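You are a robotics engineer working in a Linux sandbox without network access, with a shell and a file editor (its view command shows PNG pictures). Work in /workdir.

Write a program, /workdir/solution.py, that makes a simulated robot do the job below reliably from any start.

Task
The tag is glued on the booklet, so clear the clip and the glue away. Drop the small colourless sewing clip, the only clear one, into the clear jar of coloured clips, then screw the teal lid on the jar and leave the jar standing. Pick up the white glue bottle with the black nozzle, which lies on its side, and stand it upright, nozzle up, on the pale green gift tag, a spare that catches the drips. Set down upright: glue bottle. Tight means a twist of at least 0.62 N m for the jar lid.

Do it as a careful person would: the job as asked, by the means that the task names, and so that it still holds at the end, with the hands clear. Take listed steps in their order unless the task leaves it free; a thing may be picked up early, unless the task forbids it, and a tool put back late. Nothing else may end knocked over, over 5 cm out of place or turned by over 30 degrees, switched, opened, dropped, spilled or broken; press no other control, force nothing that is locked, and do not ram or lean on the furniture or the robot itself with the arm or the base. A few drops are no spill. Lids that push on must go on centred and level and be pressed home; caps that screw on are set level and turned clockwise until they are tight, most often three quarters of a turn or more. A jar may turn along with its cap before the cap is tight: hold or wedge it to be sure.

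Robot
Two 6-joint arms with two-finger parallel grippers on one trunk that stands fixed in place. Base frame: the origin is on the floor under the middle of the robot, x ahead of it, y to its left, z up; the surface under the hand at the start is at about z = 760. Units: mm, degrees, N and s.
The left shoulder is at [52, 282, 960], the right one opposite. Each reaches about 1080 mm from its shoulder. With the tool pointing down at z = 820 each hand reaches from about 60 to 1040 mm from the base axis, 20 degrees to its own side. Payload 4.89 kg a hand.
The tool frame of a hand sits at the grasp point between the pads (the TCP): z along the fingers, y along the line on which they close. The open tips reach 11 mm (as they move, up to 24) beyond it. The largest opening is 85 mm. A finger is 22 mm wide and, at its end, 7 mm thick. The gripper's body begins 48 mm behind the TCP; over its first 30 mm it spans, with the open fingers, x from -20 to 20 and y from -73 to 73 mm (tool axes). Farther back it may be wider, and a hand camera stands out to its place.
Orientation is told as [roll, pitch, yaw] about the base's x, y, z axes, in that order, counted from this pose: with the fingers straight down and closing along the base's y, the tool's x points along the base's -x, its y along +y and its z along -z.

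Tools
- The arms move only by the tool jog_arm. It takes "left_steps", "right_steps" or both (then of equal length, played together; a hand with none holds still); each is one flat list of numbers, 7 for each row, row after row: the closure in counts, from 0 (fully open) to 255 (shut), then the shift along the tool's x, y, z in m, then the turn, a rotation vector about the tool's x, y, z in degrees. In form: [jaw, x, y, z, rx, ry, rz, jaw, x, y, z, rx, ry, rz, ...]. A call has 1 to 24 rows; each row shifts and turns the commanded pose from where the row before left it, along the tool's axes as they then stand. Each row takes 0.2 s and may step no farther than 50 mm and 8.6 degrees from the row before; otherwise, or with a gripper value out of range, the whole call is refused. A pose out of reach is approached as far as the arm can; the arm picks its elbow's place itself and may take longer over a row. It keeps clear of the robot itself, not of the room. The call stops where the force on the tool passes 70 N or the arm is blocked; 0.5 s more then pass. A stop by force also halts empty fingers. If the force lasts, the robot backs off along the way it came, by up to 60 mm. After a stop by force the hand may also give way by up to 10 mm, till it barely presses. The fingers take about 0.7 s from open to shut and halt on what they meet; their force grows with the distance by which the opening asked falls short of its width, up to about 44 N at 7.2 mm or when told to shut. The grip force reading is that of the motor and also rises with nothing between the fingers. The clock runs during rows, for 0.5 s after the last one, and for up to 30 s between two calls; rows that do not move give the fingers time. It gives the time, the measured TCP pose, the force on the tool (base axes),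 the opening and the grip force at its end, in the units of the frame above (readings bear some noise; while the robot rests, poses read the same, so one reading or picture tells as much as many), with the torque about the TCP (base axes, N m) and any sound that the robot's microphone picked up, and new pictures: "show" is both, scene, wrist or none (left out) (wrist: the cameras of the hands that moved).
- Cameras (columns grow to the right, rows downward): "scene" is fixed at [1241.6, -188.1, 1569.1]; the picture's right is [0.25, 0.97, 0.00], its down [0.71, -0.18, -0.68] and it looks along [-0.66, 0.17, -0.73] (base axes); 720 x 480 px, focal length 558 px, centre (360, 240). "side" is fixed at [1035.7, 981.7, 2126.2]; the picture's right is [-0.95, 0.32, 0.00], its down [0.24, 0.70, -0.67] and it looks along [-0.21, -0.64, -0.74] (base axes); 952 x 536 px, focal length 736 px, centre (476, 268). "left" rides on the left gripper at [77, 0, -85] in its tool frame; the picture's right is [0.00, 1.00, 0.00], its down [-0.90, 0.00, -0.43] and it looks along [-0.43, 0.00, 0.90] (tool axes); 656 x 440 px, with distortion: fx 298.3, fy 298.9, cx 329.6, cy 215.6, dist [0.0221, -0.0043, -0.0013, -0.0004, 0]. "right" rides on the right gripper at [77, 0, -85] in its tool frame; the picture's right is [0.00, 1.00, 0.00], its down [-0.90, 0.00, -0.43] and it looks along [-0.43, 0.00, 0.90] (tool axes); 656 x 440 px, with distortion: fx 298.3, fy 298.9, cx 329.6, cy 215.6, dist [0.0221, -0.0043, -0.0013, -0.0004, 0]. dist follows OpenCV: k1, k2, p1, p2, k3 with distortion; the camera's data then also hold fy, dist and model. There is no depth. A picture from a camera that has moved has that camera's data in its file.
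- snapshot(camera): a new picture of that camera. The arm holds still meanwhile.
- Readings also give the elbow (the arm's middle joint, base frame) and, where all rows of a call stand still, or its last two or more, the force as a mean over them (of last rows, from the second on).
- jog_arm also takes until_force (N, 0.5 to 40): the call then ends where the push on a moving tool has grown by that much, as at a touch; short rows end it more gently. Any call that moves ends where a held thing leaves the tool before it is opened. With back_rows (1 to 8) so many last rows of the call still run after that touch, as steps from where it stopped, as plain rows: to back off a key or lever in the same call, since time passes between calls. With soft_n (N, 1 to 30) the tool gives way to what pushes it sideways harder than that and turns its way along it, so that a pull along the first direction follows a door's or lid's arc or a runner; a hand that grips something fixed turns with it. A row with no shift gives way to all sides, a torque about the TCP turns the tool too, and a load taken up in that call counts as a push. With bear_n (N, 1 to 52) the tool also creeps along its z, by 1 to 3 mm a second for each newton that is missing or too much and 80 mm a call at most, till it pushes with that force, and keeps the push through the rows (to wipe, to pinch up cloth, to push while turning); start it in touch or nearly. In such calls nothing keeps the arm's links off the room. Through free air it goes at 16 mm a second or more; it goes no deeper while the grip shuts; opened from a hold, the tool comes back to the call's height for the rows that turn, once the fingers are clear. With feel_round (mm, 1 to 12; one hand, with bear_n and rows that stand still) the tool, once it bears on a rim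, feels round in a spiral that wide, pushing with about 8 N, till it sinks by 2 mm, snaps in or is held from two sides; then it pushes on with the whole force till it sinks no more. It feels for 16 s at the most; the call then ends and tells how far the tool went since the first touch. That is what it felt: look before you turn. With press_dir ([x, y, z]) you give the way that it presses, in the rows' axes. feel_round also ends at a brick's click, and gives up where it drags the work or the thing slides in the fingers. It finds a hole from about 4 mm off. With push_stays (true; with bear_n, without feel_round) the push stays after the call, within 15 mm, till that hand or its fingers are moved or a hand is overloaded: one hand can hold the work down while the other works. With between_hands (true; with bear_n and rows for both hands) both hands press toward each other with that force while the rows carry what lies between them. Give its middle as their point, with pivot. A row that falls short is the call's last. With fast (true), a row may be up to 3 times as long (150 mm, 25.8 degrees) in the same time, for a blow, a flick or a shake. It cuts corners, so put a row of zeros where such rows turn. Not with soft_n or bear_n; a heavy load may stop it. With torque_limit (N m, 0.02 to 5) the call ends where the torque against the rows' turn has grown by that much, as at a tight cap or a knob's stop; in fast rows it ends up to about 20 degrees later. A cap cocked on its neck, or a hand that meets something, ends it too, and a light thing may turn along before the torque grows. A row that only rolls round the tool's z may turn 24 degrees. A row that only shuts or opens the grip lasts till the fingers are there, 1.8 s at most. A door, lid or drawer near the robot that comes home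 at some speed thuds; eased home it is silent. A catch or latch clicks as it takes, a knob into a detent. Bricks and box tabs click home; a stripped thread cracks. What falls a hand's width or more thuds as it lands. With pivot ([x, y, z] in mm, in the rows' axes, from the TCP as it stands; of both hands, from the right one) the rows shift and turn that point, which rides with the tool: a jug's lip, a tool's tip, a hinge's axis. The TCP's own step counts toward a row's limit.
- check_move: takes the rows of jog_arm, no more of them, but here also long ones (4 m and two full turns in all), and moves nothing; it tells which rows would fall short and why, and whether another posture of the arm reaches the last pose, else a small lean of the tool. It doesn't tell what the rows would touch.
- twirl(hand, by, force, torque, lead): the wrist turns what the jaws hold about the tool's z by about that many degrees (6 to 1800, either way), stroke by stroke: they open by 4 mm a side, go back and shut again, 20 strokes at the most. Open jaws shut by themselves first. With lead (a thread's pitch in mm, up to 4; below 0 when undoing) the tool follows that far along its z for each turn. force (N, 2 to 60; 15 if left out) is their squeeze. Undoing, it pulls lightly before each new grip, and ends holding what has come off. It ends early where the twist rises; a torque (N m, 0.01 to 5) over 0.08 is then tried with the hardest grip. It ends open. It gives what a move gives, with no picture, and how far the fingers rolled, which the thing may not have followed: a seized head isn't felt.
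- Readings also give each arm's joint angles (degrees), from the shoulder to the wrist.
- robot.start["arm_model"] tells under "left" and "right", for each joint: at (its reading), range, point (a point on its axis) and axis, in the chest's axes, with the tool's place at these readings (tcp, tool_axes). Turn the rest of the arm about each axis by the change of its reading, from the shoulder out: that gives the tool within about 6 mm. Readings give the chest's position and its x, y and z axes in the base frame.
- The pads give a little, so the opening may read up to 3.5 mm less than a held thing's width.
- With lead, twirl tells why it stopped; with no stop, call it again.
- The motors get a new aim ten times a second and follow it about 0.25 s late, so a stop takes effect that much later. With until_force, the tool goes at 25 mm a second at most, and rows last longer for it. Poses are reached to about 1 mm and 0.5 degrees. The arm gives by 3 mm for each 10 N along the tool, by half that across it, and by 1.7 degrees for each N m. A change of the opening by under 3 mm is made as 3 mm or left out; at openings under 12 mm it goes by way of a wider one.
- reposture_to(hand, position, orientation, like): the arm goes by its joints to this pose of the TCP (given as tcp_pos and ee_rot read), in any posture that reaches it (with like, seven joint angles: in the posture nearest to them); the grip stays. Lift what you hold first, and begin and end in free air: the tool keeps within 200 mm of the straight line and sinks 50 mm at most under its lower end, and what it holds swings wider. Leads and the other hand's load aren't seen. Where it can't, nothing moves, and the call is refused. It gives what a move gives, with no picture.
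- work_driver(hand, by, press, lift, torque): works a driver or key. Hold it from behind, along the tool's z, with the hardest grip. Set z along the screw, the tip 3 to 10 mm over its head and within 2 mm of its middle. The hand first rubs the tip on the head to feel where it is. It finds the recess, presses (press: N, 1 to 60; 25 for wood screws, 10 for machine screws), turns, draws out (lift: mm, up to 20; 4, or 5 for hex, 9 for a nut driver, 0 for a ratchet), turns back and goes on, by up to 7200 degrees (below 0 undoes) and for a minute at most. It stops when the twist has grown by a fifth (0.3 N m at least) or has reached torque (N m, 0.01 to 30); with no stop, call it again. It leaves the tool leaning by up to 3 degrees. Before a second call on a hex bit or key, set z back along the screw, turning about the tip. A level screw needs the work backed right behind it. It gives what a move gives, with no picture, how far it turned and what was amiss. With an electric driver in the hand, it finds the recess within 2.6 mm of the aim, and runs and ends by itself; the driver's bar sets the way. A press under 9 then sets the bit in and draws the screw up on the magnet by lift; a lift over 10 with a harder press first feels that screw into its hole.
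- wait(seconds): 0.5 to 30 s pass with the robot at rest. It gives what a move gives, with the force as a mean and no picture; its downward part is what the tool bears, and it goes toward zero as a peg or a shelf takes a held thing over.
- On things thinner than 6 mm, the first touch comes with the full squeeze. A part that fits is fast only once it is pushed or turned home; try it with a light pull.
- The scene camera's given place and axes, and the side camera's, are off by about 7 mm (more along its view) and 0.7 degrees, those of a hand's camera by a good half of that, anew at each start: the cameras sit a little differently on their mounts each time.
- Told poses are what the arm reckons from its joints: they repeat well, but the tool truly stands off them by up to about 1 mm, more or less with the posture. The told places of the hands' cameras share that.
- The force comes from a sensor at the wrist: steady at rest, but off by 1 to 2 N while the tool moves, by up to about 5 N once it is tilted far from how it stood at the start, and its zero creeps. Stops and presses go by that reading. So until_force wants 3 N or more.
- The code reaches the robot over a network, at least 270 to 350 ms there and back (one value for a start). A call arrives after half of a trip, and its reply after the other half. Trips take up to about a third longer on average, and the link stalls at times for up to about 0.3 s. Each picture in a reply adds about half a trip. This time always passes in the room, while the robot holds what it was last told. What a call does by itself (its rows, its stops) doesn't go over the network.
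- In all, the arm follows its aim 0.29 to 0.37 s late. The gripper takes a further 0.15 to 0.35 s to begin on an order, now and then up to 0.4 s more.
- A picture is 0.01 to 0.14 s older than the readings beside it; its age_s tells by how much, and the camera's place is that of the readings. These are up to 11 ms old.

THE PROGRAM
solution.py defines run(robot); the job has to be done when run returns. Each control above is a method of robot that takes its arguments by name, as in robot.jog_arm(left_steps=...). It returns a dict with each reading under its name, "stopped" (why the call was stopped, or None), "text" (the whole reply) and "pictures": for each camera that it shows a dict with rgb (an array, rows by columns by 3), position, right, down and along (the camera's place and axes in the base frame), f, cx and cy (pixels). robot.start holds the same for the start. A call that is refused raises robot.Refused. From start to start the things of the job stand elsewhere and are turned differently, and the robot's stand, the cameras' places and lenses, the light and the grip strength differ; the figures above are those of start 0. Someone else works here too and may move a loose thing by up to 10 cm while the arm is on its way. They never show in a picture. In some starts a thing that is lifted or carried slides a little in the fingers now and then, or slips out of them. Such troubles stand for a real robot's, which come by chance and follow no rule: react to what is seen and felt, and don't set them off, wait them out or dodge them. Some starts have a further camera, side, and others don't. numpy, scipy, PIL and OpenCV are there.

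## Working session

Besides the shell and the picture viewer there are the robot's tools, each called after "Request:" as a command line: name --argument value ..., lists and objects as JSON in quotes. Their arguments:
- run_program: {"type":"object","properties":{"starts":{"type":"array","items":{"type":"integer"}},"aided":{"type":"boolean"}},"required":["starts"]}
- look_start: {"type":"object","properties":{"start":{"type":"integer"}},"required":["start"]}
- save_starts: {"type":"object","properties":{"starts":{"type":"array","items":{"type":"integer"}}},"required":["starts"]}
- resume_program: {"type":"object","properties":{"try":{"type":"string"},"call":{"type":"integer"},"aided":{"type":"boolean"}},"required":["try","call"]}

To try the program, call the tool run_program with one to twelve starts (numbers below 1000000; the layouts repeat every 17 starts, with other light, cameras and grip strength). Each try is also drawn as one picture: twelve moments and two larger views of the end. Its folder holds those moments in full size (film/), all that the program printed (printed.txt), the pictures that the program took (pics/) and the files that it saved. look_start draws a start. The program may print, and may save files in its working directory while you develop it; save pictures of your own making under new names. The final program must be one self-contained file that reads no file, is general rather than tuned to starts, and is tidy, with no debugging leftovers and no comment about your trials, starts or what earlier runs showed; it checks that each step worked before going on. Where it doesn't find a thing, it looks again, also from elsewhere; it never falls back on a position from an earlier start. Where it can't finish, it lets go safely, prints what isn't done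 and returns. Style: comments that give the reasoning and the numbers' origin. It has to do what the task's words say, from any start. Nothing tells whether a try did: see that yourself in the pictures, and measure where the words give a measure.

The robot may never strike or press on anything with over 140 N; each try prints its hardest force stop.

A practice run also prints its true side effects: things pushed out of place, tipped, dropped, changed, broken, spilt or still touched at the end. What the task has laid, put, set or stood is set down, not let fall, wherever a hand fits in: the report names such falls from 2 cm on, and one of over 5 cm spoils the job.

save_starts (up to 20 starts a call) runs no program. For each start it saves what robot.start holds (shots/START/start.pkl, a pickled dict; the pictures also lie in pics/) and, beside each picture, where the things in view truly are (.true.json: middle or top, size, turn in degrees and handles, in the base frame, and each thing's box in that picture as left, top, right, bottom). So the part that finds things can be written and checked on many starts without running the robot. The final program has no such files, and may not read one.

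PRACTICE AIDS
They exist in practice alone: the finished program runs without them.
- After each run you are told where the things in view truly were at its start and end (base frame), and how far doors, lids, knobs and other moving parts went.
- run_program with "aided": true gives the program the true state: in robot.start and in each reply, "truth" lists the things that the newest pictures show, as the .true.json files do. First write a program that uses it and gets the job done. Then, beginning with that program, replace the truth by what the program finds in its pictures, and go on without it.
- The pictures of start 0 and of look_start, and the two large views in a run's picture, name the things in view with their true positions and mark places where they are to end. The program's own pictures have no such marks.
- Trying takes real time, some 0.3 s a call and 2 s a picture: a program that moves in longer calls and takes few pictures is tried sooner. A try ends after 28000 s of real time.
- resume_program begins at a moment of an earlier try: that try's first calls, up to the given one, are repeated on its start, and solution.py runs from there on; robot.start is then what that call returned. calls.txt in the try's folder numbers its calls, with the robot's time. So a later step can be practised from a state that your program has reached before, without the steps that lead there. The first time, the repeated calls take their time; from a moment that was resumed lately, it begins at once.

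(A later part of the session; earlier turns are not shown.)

Request:
run_program --starts '[99,100,101,102,103,104,105,106,107,108,109,110]'

```text
start 99: the program ran to its end; ended at 393 s after 214 calls; force stops 0; side effects: none; picture: runs/049_start99/film.png
truly, at the start (base frame, mm): clip jar middle [750.0, 30.0, 793.0], turned -90.0 degrees; glue bottle middle [951.0, 14.0, 782.0], turned 146.0 degrees; plain gift tag middle [593.0, -83.0, 760.0], turned 137.0 degrees; tag end middle [612.0, -63.0, 760.0], turned to 0.0 degrees (shut 0.0, open 80.0); jar lid middle [750.0, 160.0, 766.0], turned -90.0 degrees; clip jaw middle [749.0, 26.0, 789.0], turned to -0.0 degrees (shut 0.0, open 32.0)
truly, at the end (base frame, mm): sewing clip middle [744.0, 13.0, 777.0], turned -135.0 degrees; clip jar middle [750.0, 30.0, 793.0], turned -89.0 degrees; glue bottle middle [598.0, -79.0, 835.0], turned 150.0 degrees; plain gift tag middle [593.0, -83.0, 760.0], turned 137.0 degrees
truly, parts that move: tag end turns from 0 (shut) to 80 (open) degrees: 0 at the start, -0.1 to 0 on the way, 0 at the end; clip jaw turns from 0 (shut) to 32 (open) degrees: -0 at the start, -0 to -0 on the way, -0 at the end; clip jaw turns from 0 (shut) to 32 (open) degrees: -0 at the start, -0 to -0 on the way, -0 at the end; clip jaw turns from 0 (shut) to 32 (open) degrees: -0 at the start, -0 to -0 on the way, -0 at the end; clip jaw turns from 0 (shut) to 32 (open) degrees: -0 at the start, -0 to -0 on the way, -0 at the end; clip jaw turns from 0 (shut) to 32 (open) degrees: -0 at the start, -0 to -0 on the way, -0 at the end; clip jaw turns from 0 (shut) to 32 (open) degrees: -0 at the start, -0 to -0 on the way, -0 at the end; tin lid turns from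 0 (shut) to 115 (open) degrees: -0 at the start, -0 to -0 on the way, -0 at the end
Done.

start 100: the program ran to its end; ended at 453 s after 243 calls; force stops 0; side effects: none; picture: runs/049_start100/film.png
truly, at the start (base frame, mm): sewing clip middle [920.0, 171.0, 765.0], turned -110.0 degrees; clip jar middle [800.0, 30.0, 793.0], turned -90.0 degrees; glue bottle middle [1001.0, 14.0, 782.0], turned 146.0 degrees; plain gift tag middle [731.0, -302.0, 760.0], turned 51.0 degrees; tag end middle [752.0, -319.0, 760.0], turned to 0.0 degrees (shut 0.0, open 80.0); clip jaw middle [799.0, 26.0, 789.0], turned to -0.0 degrees (shut 0.0, open 32.0); sewing clip middle [802.0, 28.0, 789.0], turned -90.0 degrees
truly, at the end (base frame, mm): sewing clip middle [783.0, 30.0, 777.0], turned -179.0 degrees; clip jar middle [800.0, 31.0, 793.0], turned -95.0 degrees; glue bottle middle [737.0, -309.0, 835.0], turned 180.0 degrees; plain gift tag middle [731.0, -302.0, 760.0], turned 51.0 degrees
truly, parts that move: tag end turns from 0 (shut) to 80 (open) degrees: 0 at the start, 0 to 0.2 on the way, 0 at the end; clip jaw turns from 0 (shut) to 32 (open) degrees: -0 at the start, -0 to -0 on the way, -0 at the end; clip jaw turns from 0 (shut) to 32 (open) degrees: -0 at the start, -0 to -0 on the way, -0 at the end; clip jaw turns from 0 (shut) to 32 (open) degrees: -0 at the start, -0 to -0 on the way, -0 at the end; clip jaw turns from 0 (shut) to 32 (open) degrees: -0 at the start, -0 to -0 on the way, -0 at the end; clip jaw turns from 0 (shut) to 32 (open) degrees: -0 at the start, -0 to -0 on the way, -0 at the end; clip jaw turns from 0 (shut) to 32 (open) degrees: -0 at the start, -0 to -0 on the way, -0 at the end; clip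 jaw turns from 0 (shut) to 32 (open) degrees: -0 at the start, -0 to -0 on the way, -0 at the end
Done.

start 101: the program ran to its end; ended at 391 s after 213 calls; force stops 0; side effects: none; picture: runs/049_start101/film.png
truly, at the start (base frame, mm): sewing clip middle [850.0, 24.0, 765.0], turned -112.0 degrees; clip jar middle [750.0, 30.0, 793.0], turned -90.0 degrees; glue bottle middle [951.0, 14.0, 782.0], turned 146.0 degrees; plain gift tag middle [657.0, -307.0, 760.0], turned -39.0 degrees; tag end middle [640.0, -328.0, 760.0], turned to 0.0 degrees (shut 0.0, open 80.0); jar lid middle [750.0, 160.0, 766.0], turned -90.0 degrees; clip jaw middle [749.0, 26.0, 789.0], turned to -0.0 degrees (shut 0.0, open 32.0); sewing clip middle [752.0, 28.0, 789.0], turned -90.0 degrees; sewing clip middle [750.0, 38.0, 779.0], turned 0.0 degrees; clip jaw middle [752.0, 35.0, 779.0], turned to -0.0 degrees (shut 0.0, open 32.0); sewing clip middle [750.0, 25.0, 779.0], turned 0.0 degrees; clip jaw middle [737.0, 28.0, 769.0], turned to -0.0 degrees (shut 0.0, open 32.0); sewing clip middle [739.0, 30.0, 769.0], turned -90.0 degrees; clip jaw middle [752.0, 22.0, 779.0], turned to -0.0 degrees (shut 0.0, open 32.0); clip jaw middle [751.0, 32.0, 769.0], turned to -0.0 degrees (shut 0.0, open 32.0); clip jaw middle [762.0, 28.0, 769.0], turned to -0.0 degrees (shut 0.0, open 32.0)
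truly, at the end (base frame, mm): sewing clip middle [735.0, 22.0, 767.0], turned 116.0 degrees; clip jar middle [750.0, 30.0, 793.0], turned -89.0 degrees; glue bottle middle [651.0, -315.0, 835.0], turned 150.0 degrees; plain gift tag middle [657.0, -307.0, 760.0], turned -39.0 degrees
truly, parts that move: tag end turns from 0 (shut) to 80 (open) degrees: 0 at the start, 0 to 0.2 on the way, 0 at the end; clip jaw turns from 0 (shut) to 32 (open) degrees: -0 at the start, -0 to -0 on the way, -0 at the end; clip jaw turns from 0 (shut) to 32 (open) degrees: -0 at the start, -0 to -0 on the way, -0 at the end; clip jaw turns from 0 (shut) to 32 (open) degrees: -0 at the start, -0 to -0 on the way, -0 at the end; clip jaw turns from 0 (shut) to 32 (open) degrees: -0 at the start, -0 to -0 on the way, -0 at the end; clip jaw turns from 0 (shut) to 32 (open) degrees: -0 at the start, -0 to -0 on the way, -0 at the end; clip jaw turns from 0 (shut) to 32 (open) degrees: -0 at the start, -0 to -0 on the way, -0 at the end; tin lid turns from 0 (shut) to 115 (open) degrees: -0 at the start, -0 to -0 on the way, -0 at the end
Done.

start 102: the program ran to its end; ended at 398 s after 211 calls; force stops 0; side effects: none; picture: runs/049_start102/film.png
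truly, at the start (base frame, mm): sewing clip middle [915.0, 132.0, 765.0], turned -6.0 degrees; clip jar middle [750.0, 30.0, 793.0], turned -90.0 degrees; glue bottle middle [951.0, 14.0, 782.0], turned 146.0 degrees; plain gift tag middle [684.0, -191.0, 760.0], turned -86.0 degrees; tag end middle [657.0, -192.0, 760.0], turned to 0.0 degrees (shut 0.0, open 80.0); jar lid middle [750.0, 160.0, 766.0], turned -90.0 degrees; clip jaw middle [749.0, 26.0, 789.0], turned to -0.0 degrees (shut 0.0, open 32.0)
truly, at the end (base frame, mm): sewing clip middle [739.0, 35.0, 788.0], turned 126.0 degrees; clip jar middle [751.0, 31.0, 793.0], turned -89.0 degrees; glue bottle middle [675.0, -191.0, 835.0], turned 179.0 degrees; plain gift tag middle [684.0, -191.0, 760.0], turned -86.0 degrees
truly, parts that move: tag end turns from 0 (shut) to 80 (open) degrees: 0 at the start, 0 to 0.2 on the way, 0 at the end; clip jaw turns from 0 (shut) to 32 (open) degrees: -0 at the start, -0 to -0 on the way, -0 at the end; clip jaw turns from 0 (shut) to 32 (open) degrees: -0 at the start, -0 to -0 on the way, -0 at the end; clip jaw turns from 0 (shut) to 32 (open) degrees: -0 at the start, -0 to -0 on the way, -0 at the end; clip jaw turns from 0 (shut) to 32 (open) degrees: -0 at the start, -0 to -0 on the way, -0 at the end; clip jaw turns from 0 (shut) to 32 (open) degrees: -0 at the start, -0 to -0 on the way, -0 at the end; clip jaw turns from 0 (shut) to 32 (open) degrees: -0 at the start, -0 to -0 on the way, -0 at the end; tin lid turns from 0 (shut) to 115 (open) degrees: -0 at the start, -0 to -0 on the way, -0 at the end
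Done.

start 103: the program ran to its end; ended at 396 s after 214 calls; force stops 0; side effects: none; picture: runs/049_start103/film.png
truly, at the start (base frame, mm): sewing clip middle [849.0, -7.0, 765.0], turned -61.0 degrees; clip jar middle [750.0, 30.0, 793.0], turned -90.0 degrees; glue bottle middle [951.0, 14.0, 782.0], turned 146.0 degrees; plain gift tag middle [566.0, -57.0, 760.0], turned -105.0 degrees; jar lid middle [750.0, 160.0, 766.0], turned -90.0 degrees; tag end middle [540.0, -50.0, 760.0], turned to 0.0 degrees (shut 0.0, open 80.0); plain gift tag middle [860.0, 462.0, 760.0], turned 38.0 degrees; tag end middle [876.0, 440.0, 760.0], turned to 0.0 degrees (shut 0.0, open 80.0)
truly, at the end (base frame, mm): sewing clip middle [736.0, 26.0, 791.0], turned -165.0 degrees; clip jar middle [750.0, 30.0, 793.0], turned -89.0 degrees; glue bottle middle [556.0, -58.0, 835.0], turned 150.0 degrees; plain gift tag middle [566.0, -57.0, 760.0], turned -105.0 degrees
truly, parts that move: tag end turns from 0 (shut) to 80 (open) degrees: 0 at the start, 0 to 0 on the way, 0 at the end; tag end turns from 0 (shut) to 80 (open) degrees: 0 at the start, 0 to 0 on the way, 0 at the end; tag end turns from 0 (shut) to 80 (open) degrees: 0 at the start, 0 to 0.1 on the way, 0 at the end; clip jaw turns from 0 (shut) to 32 (open) degrees: -0 at the start, -0 to -0 on the way, -0 at the end; clip jaw turns from 0 (shut) to 32 (open) degrees: -0 at the start, -0 to -0 on the way, -0 at the end; clip jaw turns from 0 (shut) to 32 (open) degrees: -0 at the start, -0 to -0 on the way, -0 at the end; clip jaw turns from 0 (shut) to 32 (open) degrees: -0 at the start, -0 to -0 on the way, -0 at the end; clip jaw turns from 0 (shut) to 32 (open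) degrees: -0 at the start, -0 to -0 on the way, -0 at the end
Done.

start 104: the program ran to its end; ended at 367 s after 213 calls; force stops 0; side effects: none; picture: runs/049_start104/film.png
truly, at the start (base frame, mm): sewing clip middle [860.0, 1.0, 765.0], turned -163.0 degrees; clip jar middle [750.0, 30.0, 793.0], turned -90.0 degrees; glue bottle middle [951.0, 14.0, 782.0], turned 146.0 degrees; plain gift tag middle [684.0, -351.0, 760.0], turned 14.0 degrees; tag end middle [690.0, -377.0, 760.0], turned to 0.0 degrees (shut 0.0, open 80.0); jar lid middle [750.0, 160.0, 766.0], turned -90.0 degrees
truly, at the end (base frame, mm): sewing clip middle [741.0, 14.0, 777.0], turned -141.0 degrees; clip jar middle [750.0, 30.0, 793.0], turned -89.0 degrees; glue bottle middle [685.0, -362.0, 835.0], turned 150.0 degrees; plain gift tag middle [684.0, -351.0, 760.0], turned 14.0 degrees
truly, parts that move: tag end turns from 0 (shut) to 80 (open) degrees: 0 at the start, 0 to 0.2 on the way, 0 at the end; clip jaw turns from 0 (shut) to 32 (open) degrees: -0 at the start, -0 to -0 on the way, -0 at the end; clip jaw turns from 0 (shut) to 32 (open) degrees: -0 at the start, -0 to -0 on the way, -0 at the end; clip jaw turns from 0 (shut) to 32 (open) degrees: -0 at the start, -0 to -0 on the way, -0 at the end; clip jaw turns from 0 (shut) to 32 (open) degrees: -0 at the start, -0 to -0 on the way, -0 at the end; clip jaw turns from 0 (shut) to 32 (open) degrees: -0 at the start, -0 to -0 on the way, -0 at the end; clip jaw turns from 0 (shut) to 32 (open) degrees: -0 at the start, -0 to -0 on the way, -0 at the end; clip jaw turns from 0 (shut) to 32 (open) degrees: 2 at the start, 2 to 2 on the way, 2 at the end
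Done.

start 105: the program ran to its end; ended at 407 s after 215 calls; force stops 0; side effects: none; picture: runs/049_start105/film.png
truly, at the start (base frame, mm): sewing clip middle [862.0, 168.0, 765.0], turned 98.0 degrees; clip jar middle [750.0, 80.0, 793.0], turned -90.0 degrees; glue bottle middle [951.0, 64.0, 782.0], turned 146.0 degrees; plain gift tag middle [597.0, -288.0, 760.0], turned -166.0 degrees; tag end middle [591.0, -262.0, 760.0], turned to 0.0 degrees (shut 0.0, open 80.0); jar lid middle [750.0, 210.0, 766.0], turned -90.0 degrees; sewing clip middle [752.0, 79.0, 789.0], turned -90.0 degrees; clip jaw middle [749.0, 77.0, 789.0], turned to -0.0 degrees (shut 0.0, open 32.0); sewing clip middle [750.0, 88.0, 779.0], turned 0.0 degrees; clip jaw middle [752.0, 85.0, 779.0], turned to -0.0 degrees (shut 0.0, open 32.0); sewing clip middle [750.0, 75.0, 779.0], turned 0.0 degrees; sewing clip middle [739.0, 80.0, 769.0], turned -90.0 degrees; clip jaw middle [752.0, 72.0, 779.0], turned to -0.0 degrees (shut 0.0, open 32.0); clip jaw middle [737.0, 78.0, 769.0], turned to -0.0 degrees (shut 0.0, open 32.0); clip jaw middle [751.0, 82.0, 769.0], turned to -0.0 degrees (shut 0.0, open 32.0); sewing clip middle [764.0, 80.0, 769.0], turned -90.0 degrees
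truly, at the end (base frame, mm): sewing clip middle [748.0, 61.0, 778.0], turned 177.0 degrees; clip jar middle [750.0, 80.0, 793.0], turned -90.0 degrees; glue bottle middle [594.0, -281.0, 835.0], turned 150.0 degrees; plain gift tag middle [597.0, -288.0, 760.0], turned -166.0 degrees
truly, parts that move: tag end turns from 0 (shut) to 80 (open) degrees: 0 at the start, -0.1 to 0.1 on the way, 0.1 at the end; clip jaw turns from 0 (shut) to 32 (open) degrees: -0 at the start, -0 to -0 on the way, -0 at the end; clip jaw turns from 0 (shut) to 32 (open) degrees: -0 at the start, -0 to -0 on the way, -0 at the end; clip jaw turns from 0 (shut) to 32 (open) degrees: -0 at the start, -0 to -0 on the way, -0 at the end; clip jaw turns from 0 (shut) to 32 (open) degrees: -0 at the start, -0 to -0 on the way, -0 at the end; clip jaw turns from 0 (shut) to 32 (open) degrees: -0 at the start, -0 to -0 on the way, -0 at the end; clip jaw turns from 0 (shut) to 32 (open) degrees: -0 at the start, -0 to -0 on the way, -0 at the end; clip jaw turns from 0 (shut) to 32 (open) degrees: 2 at the start, 2 to 2.1 on the way, 2.1 at the end
Done.

start 106: the program ran to its end; ended at 401 s after 216 calls; force stops 0; side effects: none; picture: runs/049_start106/film.png
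truly, at the start (base frame, mm): sewing clip middle [851.0, 186.0, 765.0], turned -66.0 degrees; clip jar middle [750.0, 30.0, 793.0], turned -90.0 degrees; glue bottle middle [951.0, 14.0, 782.0], turned 146.0 degrees; plain gift tag middle [703.0, -325.0, 760.0], turned -31.0 degrees; jar lid middle [750.0, 160.0, 766.0], turned -90.0 degrees; tag end middle [689.0, -348.0, 760.0], turned to 0.0 degrees (shut 0.0, open 80.0); sewing clip middle [750.0, 38.0, 779.0], turned 0.0 degrees; clip jaw middle [749.0, 26.0, 789.0], turned to -0.0 degrees (shut 0.0, open 32.0); sewing clip middle [752.0, 28.0, 789.0], turned -90.0 degrees; clip jaw middle [752.0, 35.0, 779.0], turned to -0.0 degrees (shut 0.0, open 32.0); sewing clip middle [750.0, 25.0, 779.0], turned 0.0 degrees; clip jaw middle [737.0, 28.0, 769.0], turned to -0.0 degrees (shut 0.0, open 32.0); sewing clip middle [739.0, 30.0, 769.0], turned -90.0 degrees; clip jaw middle [752.0, 22.0, 779.0], turned to -0.0 degrees (shut 0.0, open 32.0); clip jaw middle [762.0, 28.0, 769.0], turned to -0.0 degrees (shut 0.0, open 32.0); clip jaw middle [852.0, 184.0, 767.0], turned to -0.0 degrees (shut 0.0, open 32.0)
truly, at the end (base frame, mm): sewing clip middle [765.0, 22.0, 772.0], turned 50.0 degrees; clip jar middle [750.0, 30.0, 793.0], turned -89.0 degrees; glue bottle middle [699.0, -333.0, 835.0], turned 150.0 degrees; plain gift tag middle [703.0, -325.0, 760.0], turned -31.0 degrees
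truly, parts that move: tag end turns from 0 (shut) to 80 (open) degrees: 0 at the start, 0 to 0.2 on the way, 0 at the end; clip jaw turns from 0 (shut) to 32 (open) degrees: -0 at the start, -0 to -0 on the way, -0 at the end; clip jaw turns from 0 (shut) to 32 (open) degrees: -0 at the start, -0 to -0 on the way, -0 at the end; clip jaw turns from 0 (shut) to 32 (open) degrees: -0 at the start, -0 to -0 on the way, -0 at the end; clip jaw turns from 0 (shut) to 32 (open) degrees: -0 at the start, -0 to -0 on the way, -0 at the end; clip jaw turns from 0 (shut) to 32 (open) degrees: -0 at the start, -0 to -0 on the way, -0 at the end; clip jaw turns from 0 (shut) to 32 (open) degrees: -0 at the start, -0 to -0 on the way, -0 at the end; tin lid turns from 0 (shut) to 115 (open) degrees: -0 at the start, -0 to -0 on the way, -0 at the end
Done.

start 107: the program ran to its end; ended at 384 s after 215 calls; force stops 0; side effects: none; picture: runs/049_start107/film.png
truly, at the start (base frame, mm): sewing clip middle [875.0, 169.0, 765.0], turned -66.0 degrees; clip jar middle [700.0, 80.0, 793.0], turned -90.0 degrees; glue bottle middle [901.0, 64.0, 782.0], turned 146.0 degrees; plain gift tag middle [648.0, -372.0, 760.0], turned -98.0 degrees; jar lid middle [700.0, 210.0, 766.0], turned -90.0 degrees; tag end middle [621.0, -369.0, 760.0], turned to 0.0 degrees (shut 0.0, open 80.0); clip jaw middle [699.0, 76.0, 789.0], turned to -0.0 degrees (shut 0.0, open 32.0); sewing clip middle [702.0, 78.0, 789.0], turned -90.0 degrees; sewing clip middle [700.0, 88.0, 779.0], turned 0.0 degrees; clip jaw middle [702.0, 85.0, 779.0], turned to -0.0 degrees (shut 0.0, open 32.0); sewing clip middle [700.0, 75.0, 779.0], turned 0.0 degrees; clip jaw middle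 [702.0, 72.0, 779.0], turned to -0.0 degrees (shut 0.0, open 32.0); clip jaw middle [687.0, 78.0, 769.0], turned to -0.0 degrees (shut 0.0, open 32.0); sewing clip middle [689.0, 80.0, 769.0], turned -90.0 degrees; clip jaw middle [701.0, 82.0, 769.0], turned to -0.0 degrees (shut 0.0, open 32.0); clip jaw middle [712.0, 78.0, 769.0], turned to -0.0 degrees (shut 0.0, open 32.0)
truly, at the end (base frame, mm): sewing clip middle [688.0, 76.0, 788.0], turned -112.0 degrees; clip jar middle [701.0, 80.0, 793.0], turned -90.0 degrees; glue bottle middle [638.0, -372.0, 835.0], turned 150.0 degrees; plain gift tag middle [648.0, -372.0, 760.0], turned -98.0 degrees
truly, parts that move: tag end turns from 0 (shut) to 80 (open) degrees: 0 at the start, 0 to 0.2 on the way, 0.1 at the end; clip jaw turns from 0 (shut) to 32 (open) degrees: -0 at the start, -0 to -0 on the way, -0 at the end; clip jaw turns from 0 (shut) to 32 (open) degrees: -0 at the start, -0 to -0 on the way, -0 at the end; clip jaw turns from 0 (shut) to 32 (open) degrees: -0 at the start, -0 to -0 on the way, -0 at the end; clip jaw turns from 0 (shut) to 32 (open) degrees: -0 at the start, -0 to -0 on the way, -0 at the end; clip jaw turns from 0 (shut) to 32 (open) degrees: -0 at the start, -0 to -0 on the way, -0 at the end; clip jaw turns from 0 (shut) to 32 (open) degrees: -0 at the start, -0 to -0 on the way, -0 at the end; clip jaw turns from 0 (shut) to 32 (open) degrees: -0 at the start, -0 to -0 on the way, -0 at the end
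Done.

start 108: the program ran to its end; ended at 413 s after 216 calls; force stops 0; side effects: none; picture: runs/049_start108/film.png
truly, at the start (base frame, mm): sewing clip middle [846.0, 102.0, 765.0], turned 72.0 degrees; clip jar middle [750.0, -20.0, 793.0], turned -90.0 degrees; glue bottle middle [951.0, -36.0, 782.0], turned 146.0 degrees; plain gift tag middle [613.0, -11.0, 760.0], turned -29.0 degrees; jar lid middle [750.0, 110.0, 766.0], turned -90.0 degrees; tag end middle [600.0, -34.0, 760.0], turned to 0.0 degrees (shut 0.0, open 80.0); plain gift tag middle [860.0, 412.0, 760.0], turned 38.0 degrees; tag end middle [876.0, 390.0, 760.0], turned to 0.0 degrees (shut 0.0, open 80.0); clip jaw middle [749.0, -24.0, 789.0], turned to -0.0 degrees (shut 0.0, open 32.0); sewing clip middle [752.0, -22.0, 789.0], turned -90.0 degrees; sewing clip middle [750.0, -25.0, 779.0], turned 0.0 degrees; clip jaw middle [752.0, -28.0, 779.0], turned to -0.0 degrees (shut 0.0, open 32.0); clip jaw middle [737.0, -22.0, 769.0], turned to -0.0 degrees (shut 0.0, open 32.0); clip jaw middle [752.0, -15.0, 779.0], turned to -0.0 degrees (shut 0.0, open 32.0); sewing clip middle [750.0, -12.0, 779.0], turned 0.0 degrees; sewing clip middle [739.0, -20.0, 769.0], turned -90.0 degrees
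truly, at the end (base frame, mm): sewing clip middle [739.0, -22.0, 782.0], turned -174.0 degrees; clip jar middle [750.0, -20.0, 793.0], turned -89.0 degrees; glue bottle middle [609.0, -19.0, 835.0], turned 149.0 degrees; plain gift tag middle [613.0, -11.0, 760.0], turned -29.0 degrees
truly, parts that move: tag end turns from 0 (shut) to 80 (open) degrees: 0 at the start, 0 to 0 on the way, 0 at the end; tag end turns from 0 (shut) to 80 (open) degrees: 0 at the start, 0 to 0 on the way, 0 at the end; clip jaw turns from 0 (shut) to 32 (open) degrees: -0 at the start, -0 to -0 on the way, -0 at the end; clip jaw turns from 0 (shut) to 32 (open) degrees: -0 at the start, -0 to -0 on the way, -0 at the end; clip jaw turns from 0 (shut) to 32 (open) degrees: -0 at the start, -0 to -0 on the way, -0 at the end; clip jaw turns from 0 (shut) to 32 (open) degrees: -0 at the start, -0 to -0 on the way, -0 at the end; tag end turns from 0 (shut) to 80 (open) degrees: 0 at the start, 0 to 0.2 on the way, 0 at the end; clip jaw turns from 0 (shut) to 32 (open) degrees: -0 at the start, -0 to -0 on the way, -0 at the end
Done.

start 109: the program ran to its end; ended at 362 s after 211 calls; force stops 0; side effects: none; picture: runs/049_start109/film.png
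truly, at the start (base frame, mm): sewing clip middle [917.0, -86.0, 765.0], turned -5.0 degrees; clip jar middle [750.0, 30.0, 793.0], turned -90.0 degrees; glue bottle middle [951.0, 14.0, 782.0], turned 146.0 degrees; plain gift tag middle [624.0, -316.0, 760.0], turned 12.0 degrees; tag end middle [630.0, -342.0, 760.0], turned to 0.0 degrees (shut 0.0, open 80.0); clip jaw middle [749.0, 26.0, 789.0], turned to -0.0 degrees (shut 0.0, open 32.0); sewing clip middle [752.0, 28.0, 789.0], turned -90.0 degrees; clip jaw middle [752.0, 22.0, 779.0], turned to -0.0 degrees (shut 0.0, open 32.0); sewing clip middle [750.0, 25.0, 779.0], turned 0.0 degrees; clip jaw middle [737.0, 28.0, 769.0], turned to -0.0 degrees (shut 0.0, open 32.0); sewing clip middle [739.0, 30.0, 769.0], turned -90.0 degrees; clip jaw middle [752.0, 35.0, 779.0], turned to -0.0 degrees (shut 0.0, open 32.0); sewing clip middle [750.0, 38.0, 779.0], turned 0.0 degrees; clip jaw middle [751.0, 32.0, 769.0], turned to -0.0 degrees (shut 0.0, open 32.0); clip jaw middle [762.0, 28.0, 769.0], turned to -0.0 degrees (shut 0.0, open 32.0); sewing clip middle [764.0, 30.0, 769.0], turned -90.0 degrees
truly, at the end (base frame, mm): sewing clip middle [741.0, 30.0, 787.0], turned 6.0 degrees; clip jar middle [750.0, 30.0, 793.0], turned -90.0 degrees; glue bottle middle [625.0, -327.0, 835.0], turned 150.0 degrees; plain gift tag middle [624.0, -316.0, 760.0], turned 12.0 degrees
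truly, parts that move: tag end turns from 0 (shut) to 80 (open) degrees: 0 at the start, 0 to 0 on the way, 0 at the end; clip jaw turns from 0 (shut) to 32 (open) degrees: -0 at the start, -0 to -0 on the way, -0 at the end; clip jaw turns from 0 (shut) to 32 (open) degrees: -0 at the start, -0 to -0 on the way, -0 at the end; clip jaw turns from 0 (shut) to 32 (open) degrees: -0 at the start, -0 to -0 on the way, -0 at the end; clip jaw turns from 0 (shut) to 32 (open) degrees: -0 at the start, -0 to -0 on the way, -0 at the end; clip jaw turns from 0 (shut) to 32 (open) degrees: -0 at the start, -0 to -0 on the way, -0 at the end; clip jaw turns from 0 (shut) to 32 (open) degrees: -0 at the start, -0 to -0 on the way, -0 at the end; clip jaw turns from 0 (shut) to 32 (open) degrees: 2 at the start, 2 to 2.1 on the way, 2.1 at the end
Done.

start 110: the program ran to its end; ended at 394 s after 212 calls; force stops 0; side effects: none; picture: runs/049_start110/film.png
truly, at the start (base frame, mm): sewing clip middle [866.0, 163.0, 765.0], turned 31.0 degrees; clip jar middle [700.0, 30.0, 793.0], turned -90.0 degrees; glue bottle middle [901.0, 14.0, 782.0], turned 146.0 degrees; plain gift tag middle [635.0, -296.0, 760.0], turned 159.0 degrees; tag end middle [645.0, -271.0, 760.0], turned to 0.0 degrees (shut 0.0, open 80.0); jar lid middle [700.0, 160.0, 766.0], turned -90.0 degrees; clip jaw middle [699.0, 26.0, 789.0], turned to -0.0 degrees (shut 0.0, open 32.0); sewing clip middle [702.0, 28.0, 789.0], turned -90.0 degrees; sewing clip middle [700.0, 38.0, 779.0], turned 0.0 degrees; clip jaw middle [702.0, 35.0, 779.0], turned to -0.0 degrees (shut 0.0, open 32.0); sewing clip middle [700.0, 25.0, 779.0], turned 0.0 degrees; clip jaw middle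 [687.0, 28.0, 769.0], turned to -0.0 degrees (shut 0.0, open 32.0); sewing clip middle [689.0, 30.0, 769.0], turned -90.0 degrees; clip jaw middle [702.0, 22.0, 779.0], turned to -0.0 degrees (shut 0.0, open 32.0); clip jaw middle [701.0, 32.0, 769.0], turned to -0.0 degrees (shut 0.0, open 32.0); clip jaw middle [712.0, 28.0, 769.0], turned to -0.0 degrees (shut 0.0, open 32.0)
truly, at the end (base frame, mm): sewing clip middle [689.0, 35.0, 788.0], turned 132.0 degrees; clip jar middle [700.0, 30.0, 793.0], turned -90.0 degrees; glue bottle middle [638.0, -289.0, 835.0], turned 150.0 degrees; plain gift tag middle [635.0, -296.0, 760.0], turned 159.0 degrees
truly, parts that move: tag end turns from 0 (shut) to 80 (open) degrees: 0 at the start, -0.1 to 0.1 on the way, 0.1 at the end; clip jaw turns from 0 (shut) to 32 (open) degrees: -0 at the start, -0 to -0 on the way, -0 at the end; clip jaw turns from 0 (shut) to 32 (open) degrees: -0 at the start, -0 to -0 on the way, -0 at the end; clip jaw turns from 0 (shut) to 32 (open) degrees: -0 at the start, -0 to -0 on the way, -0 at the end; clip jaw turns from 0 (shut) to 32 (open) degrees: -0 at the start, -0 to -0 on the way, -0 at the end; clip jaw turns from 0 (shut) to 32 (open) degrees: -0 at the start, -0 to -0 on the way, -0 at the end; clip jaw turns from 0 (shut) to 32 (open) degrees: -0 at the start, -0 to -0 on the way, -0 at the end; clip jaw turns from 0 (shut) to 32 (open) degrees: -0 at the start, -0 to -0 on the way, -0 at the end
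Done.
```

```bash
cd /workdir && ls runs/049_start99 runs/049_start99/film; for s in 99 100 101 102 103 104 105 106 107 108 109 110; do echo -n "$s: "; cat runs/049_start$s/printed.txt | tr '\n' ' '; echo; done; python3 -c "
from PIL import Image
im=Image.open('runs/049_start99/film.png'); print(im.size)"; tail -40 runs/049_start99/calls.txt | cut -c1-200 | head -10; cmp solution.py dev/final_ctx7c.py && echo same
```

```text
runs/049_start99:
calls.txt
film
film.png
pics
printed.txt
solution.py

runs/049_start99/film:
00_0s.png
01_16s.png
02_50s.png
03_74s.png
04_105s.png
05_126s.png
06_161s.png
07_192s.png
08_239s.png
09_280s.png
10_352s.png
11_393s.png
99: Done. 
100: Done. 
101: Done. 
102: Done. 
103: Done. 
104: Done. 
105: Done. 
106: Done. 
107: Done. 
108: Done. 
109: Done. 
110: Done. 
(1280, 1000)
175 315.9 s jog_arm
176 317.2 s wait
177 317.6 s snapshot
178 320.1 s jog_arm
179 325.7 s jog_arm
180 326.9 s jog_arm
181 330.6 s jog_arm
182 333.1 s jog_arm
183 334.9 s jog_arm
184 336.9 s jog_arm
same
```

View /workdir/runs/049_start105/film.png

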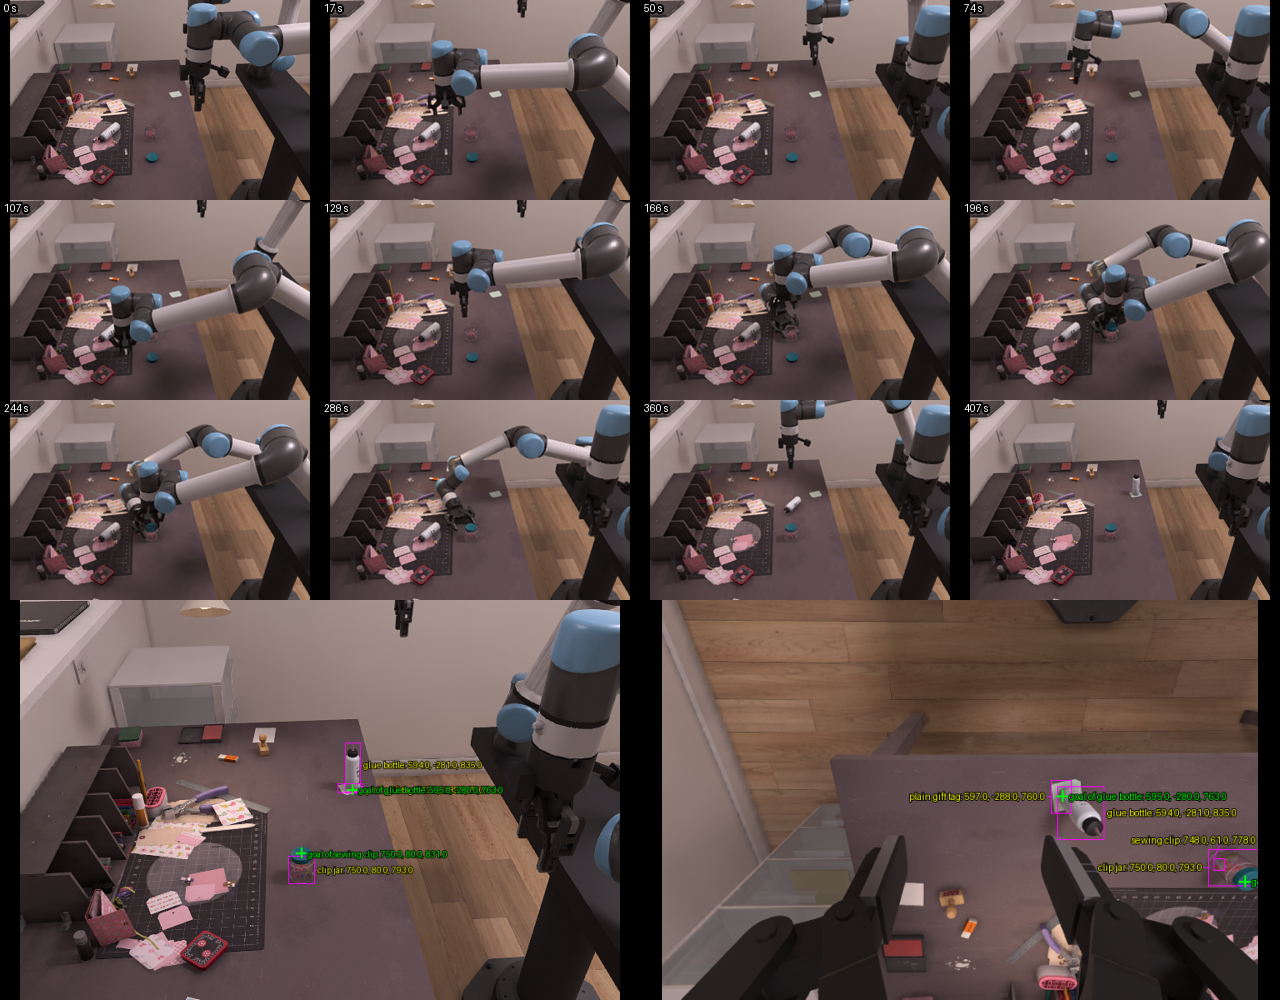

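```bash
cd /workdir && python3 - <<'E'
from PIL import Image, ImageDraw
import glob
tiles=[]
for s in range(99,111):
    f=sorted(glob.glob(f'runs/049_start{s}/film/11_*'))[0]
    im=Image.open(f).convert('RGB')
    w,h=im.size
    im=im.crop((int(w*.2),int(h*.25),int(w*.75),int(h*.85))).resize((440,320),Image.LANCZOS)
    ImageDraw.Draw(im).text((4,4),str(s),fill=(255,255,0))
    tiles.append(im)
M=Image.new('RGB',(440*4,320*3))
for i,t in enumerate(tiles): M.paste(t,(440*(i%4),320*(i//4)))
M.save('/tmp/ends049.png')
E
```

```text
(no output)
```

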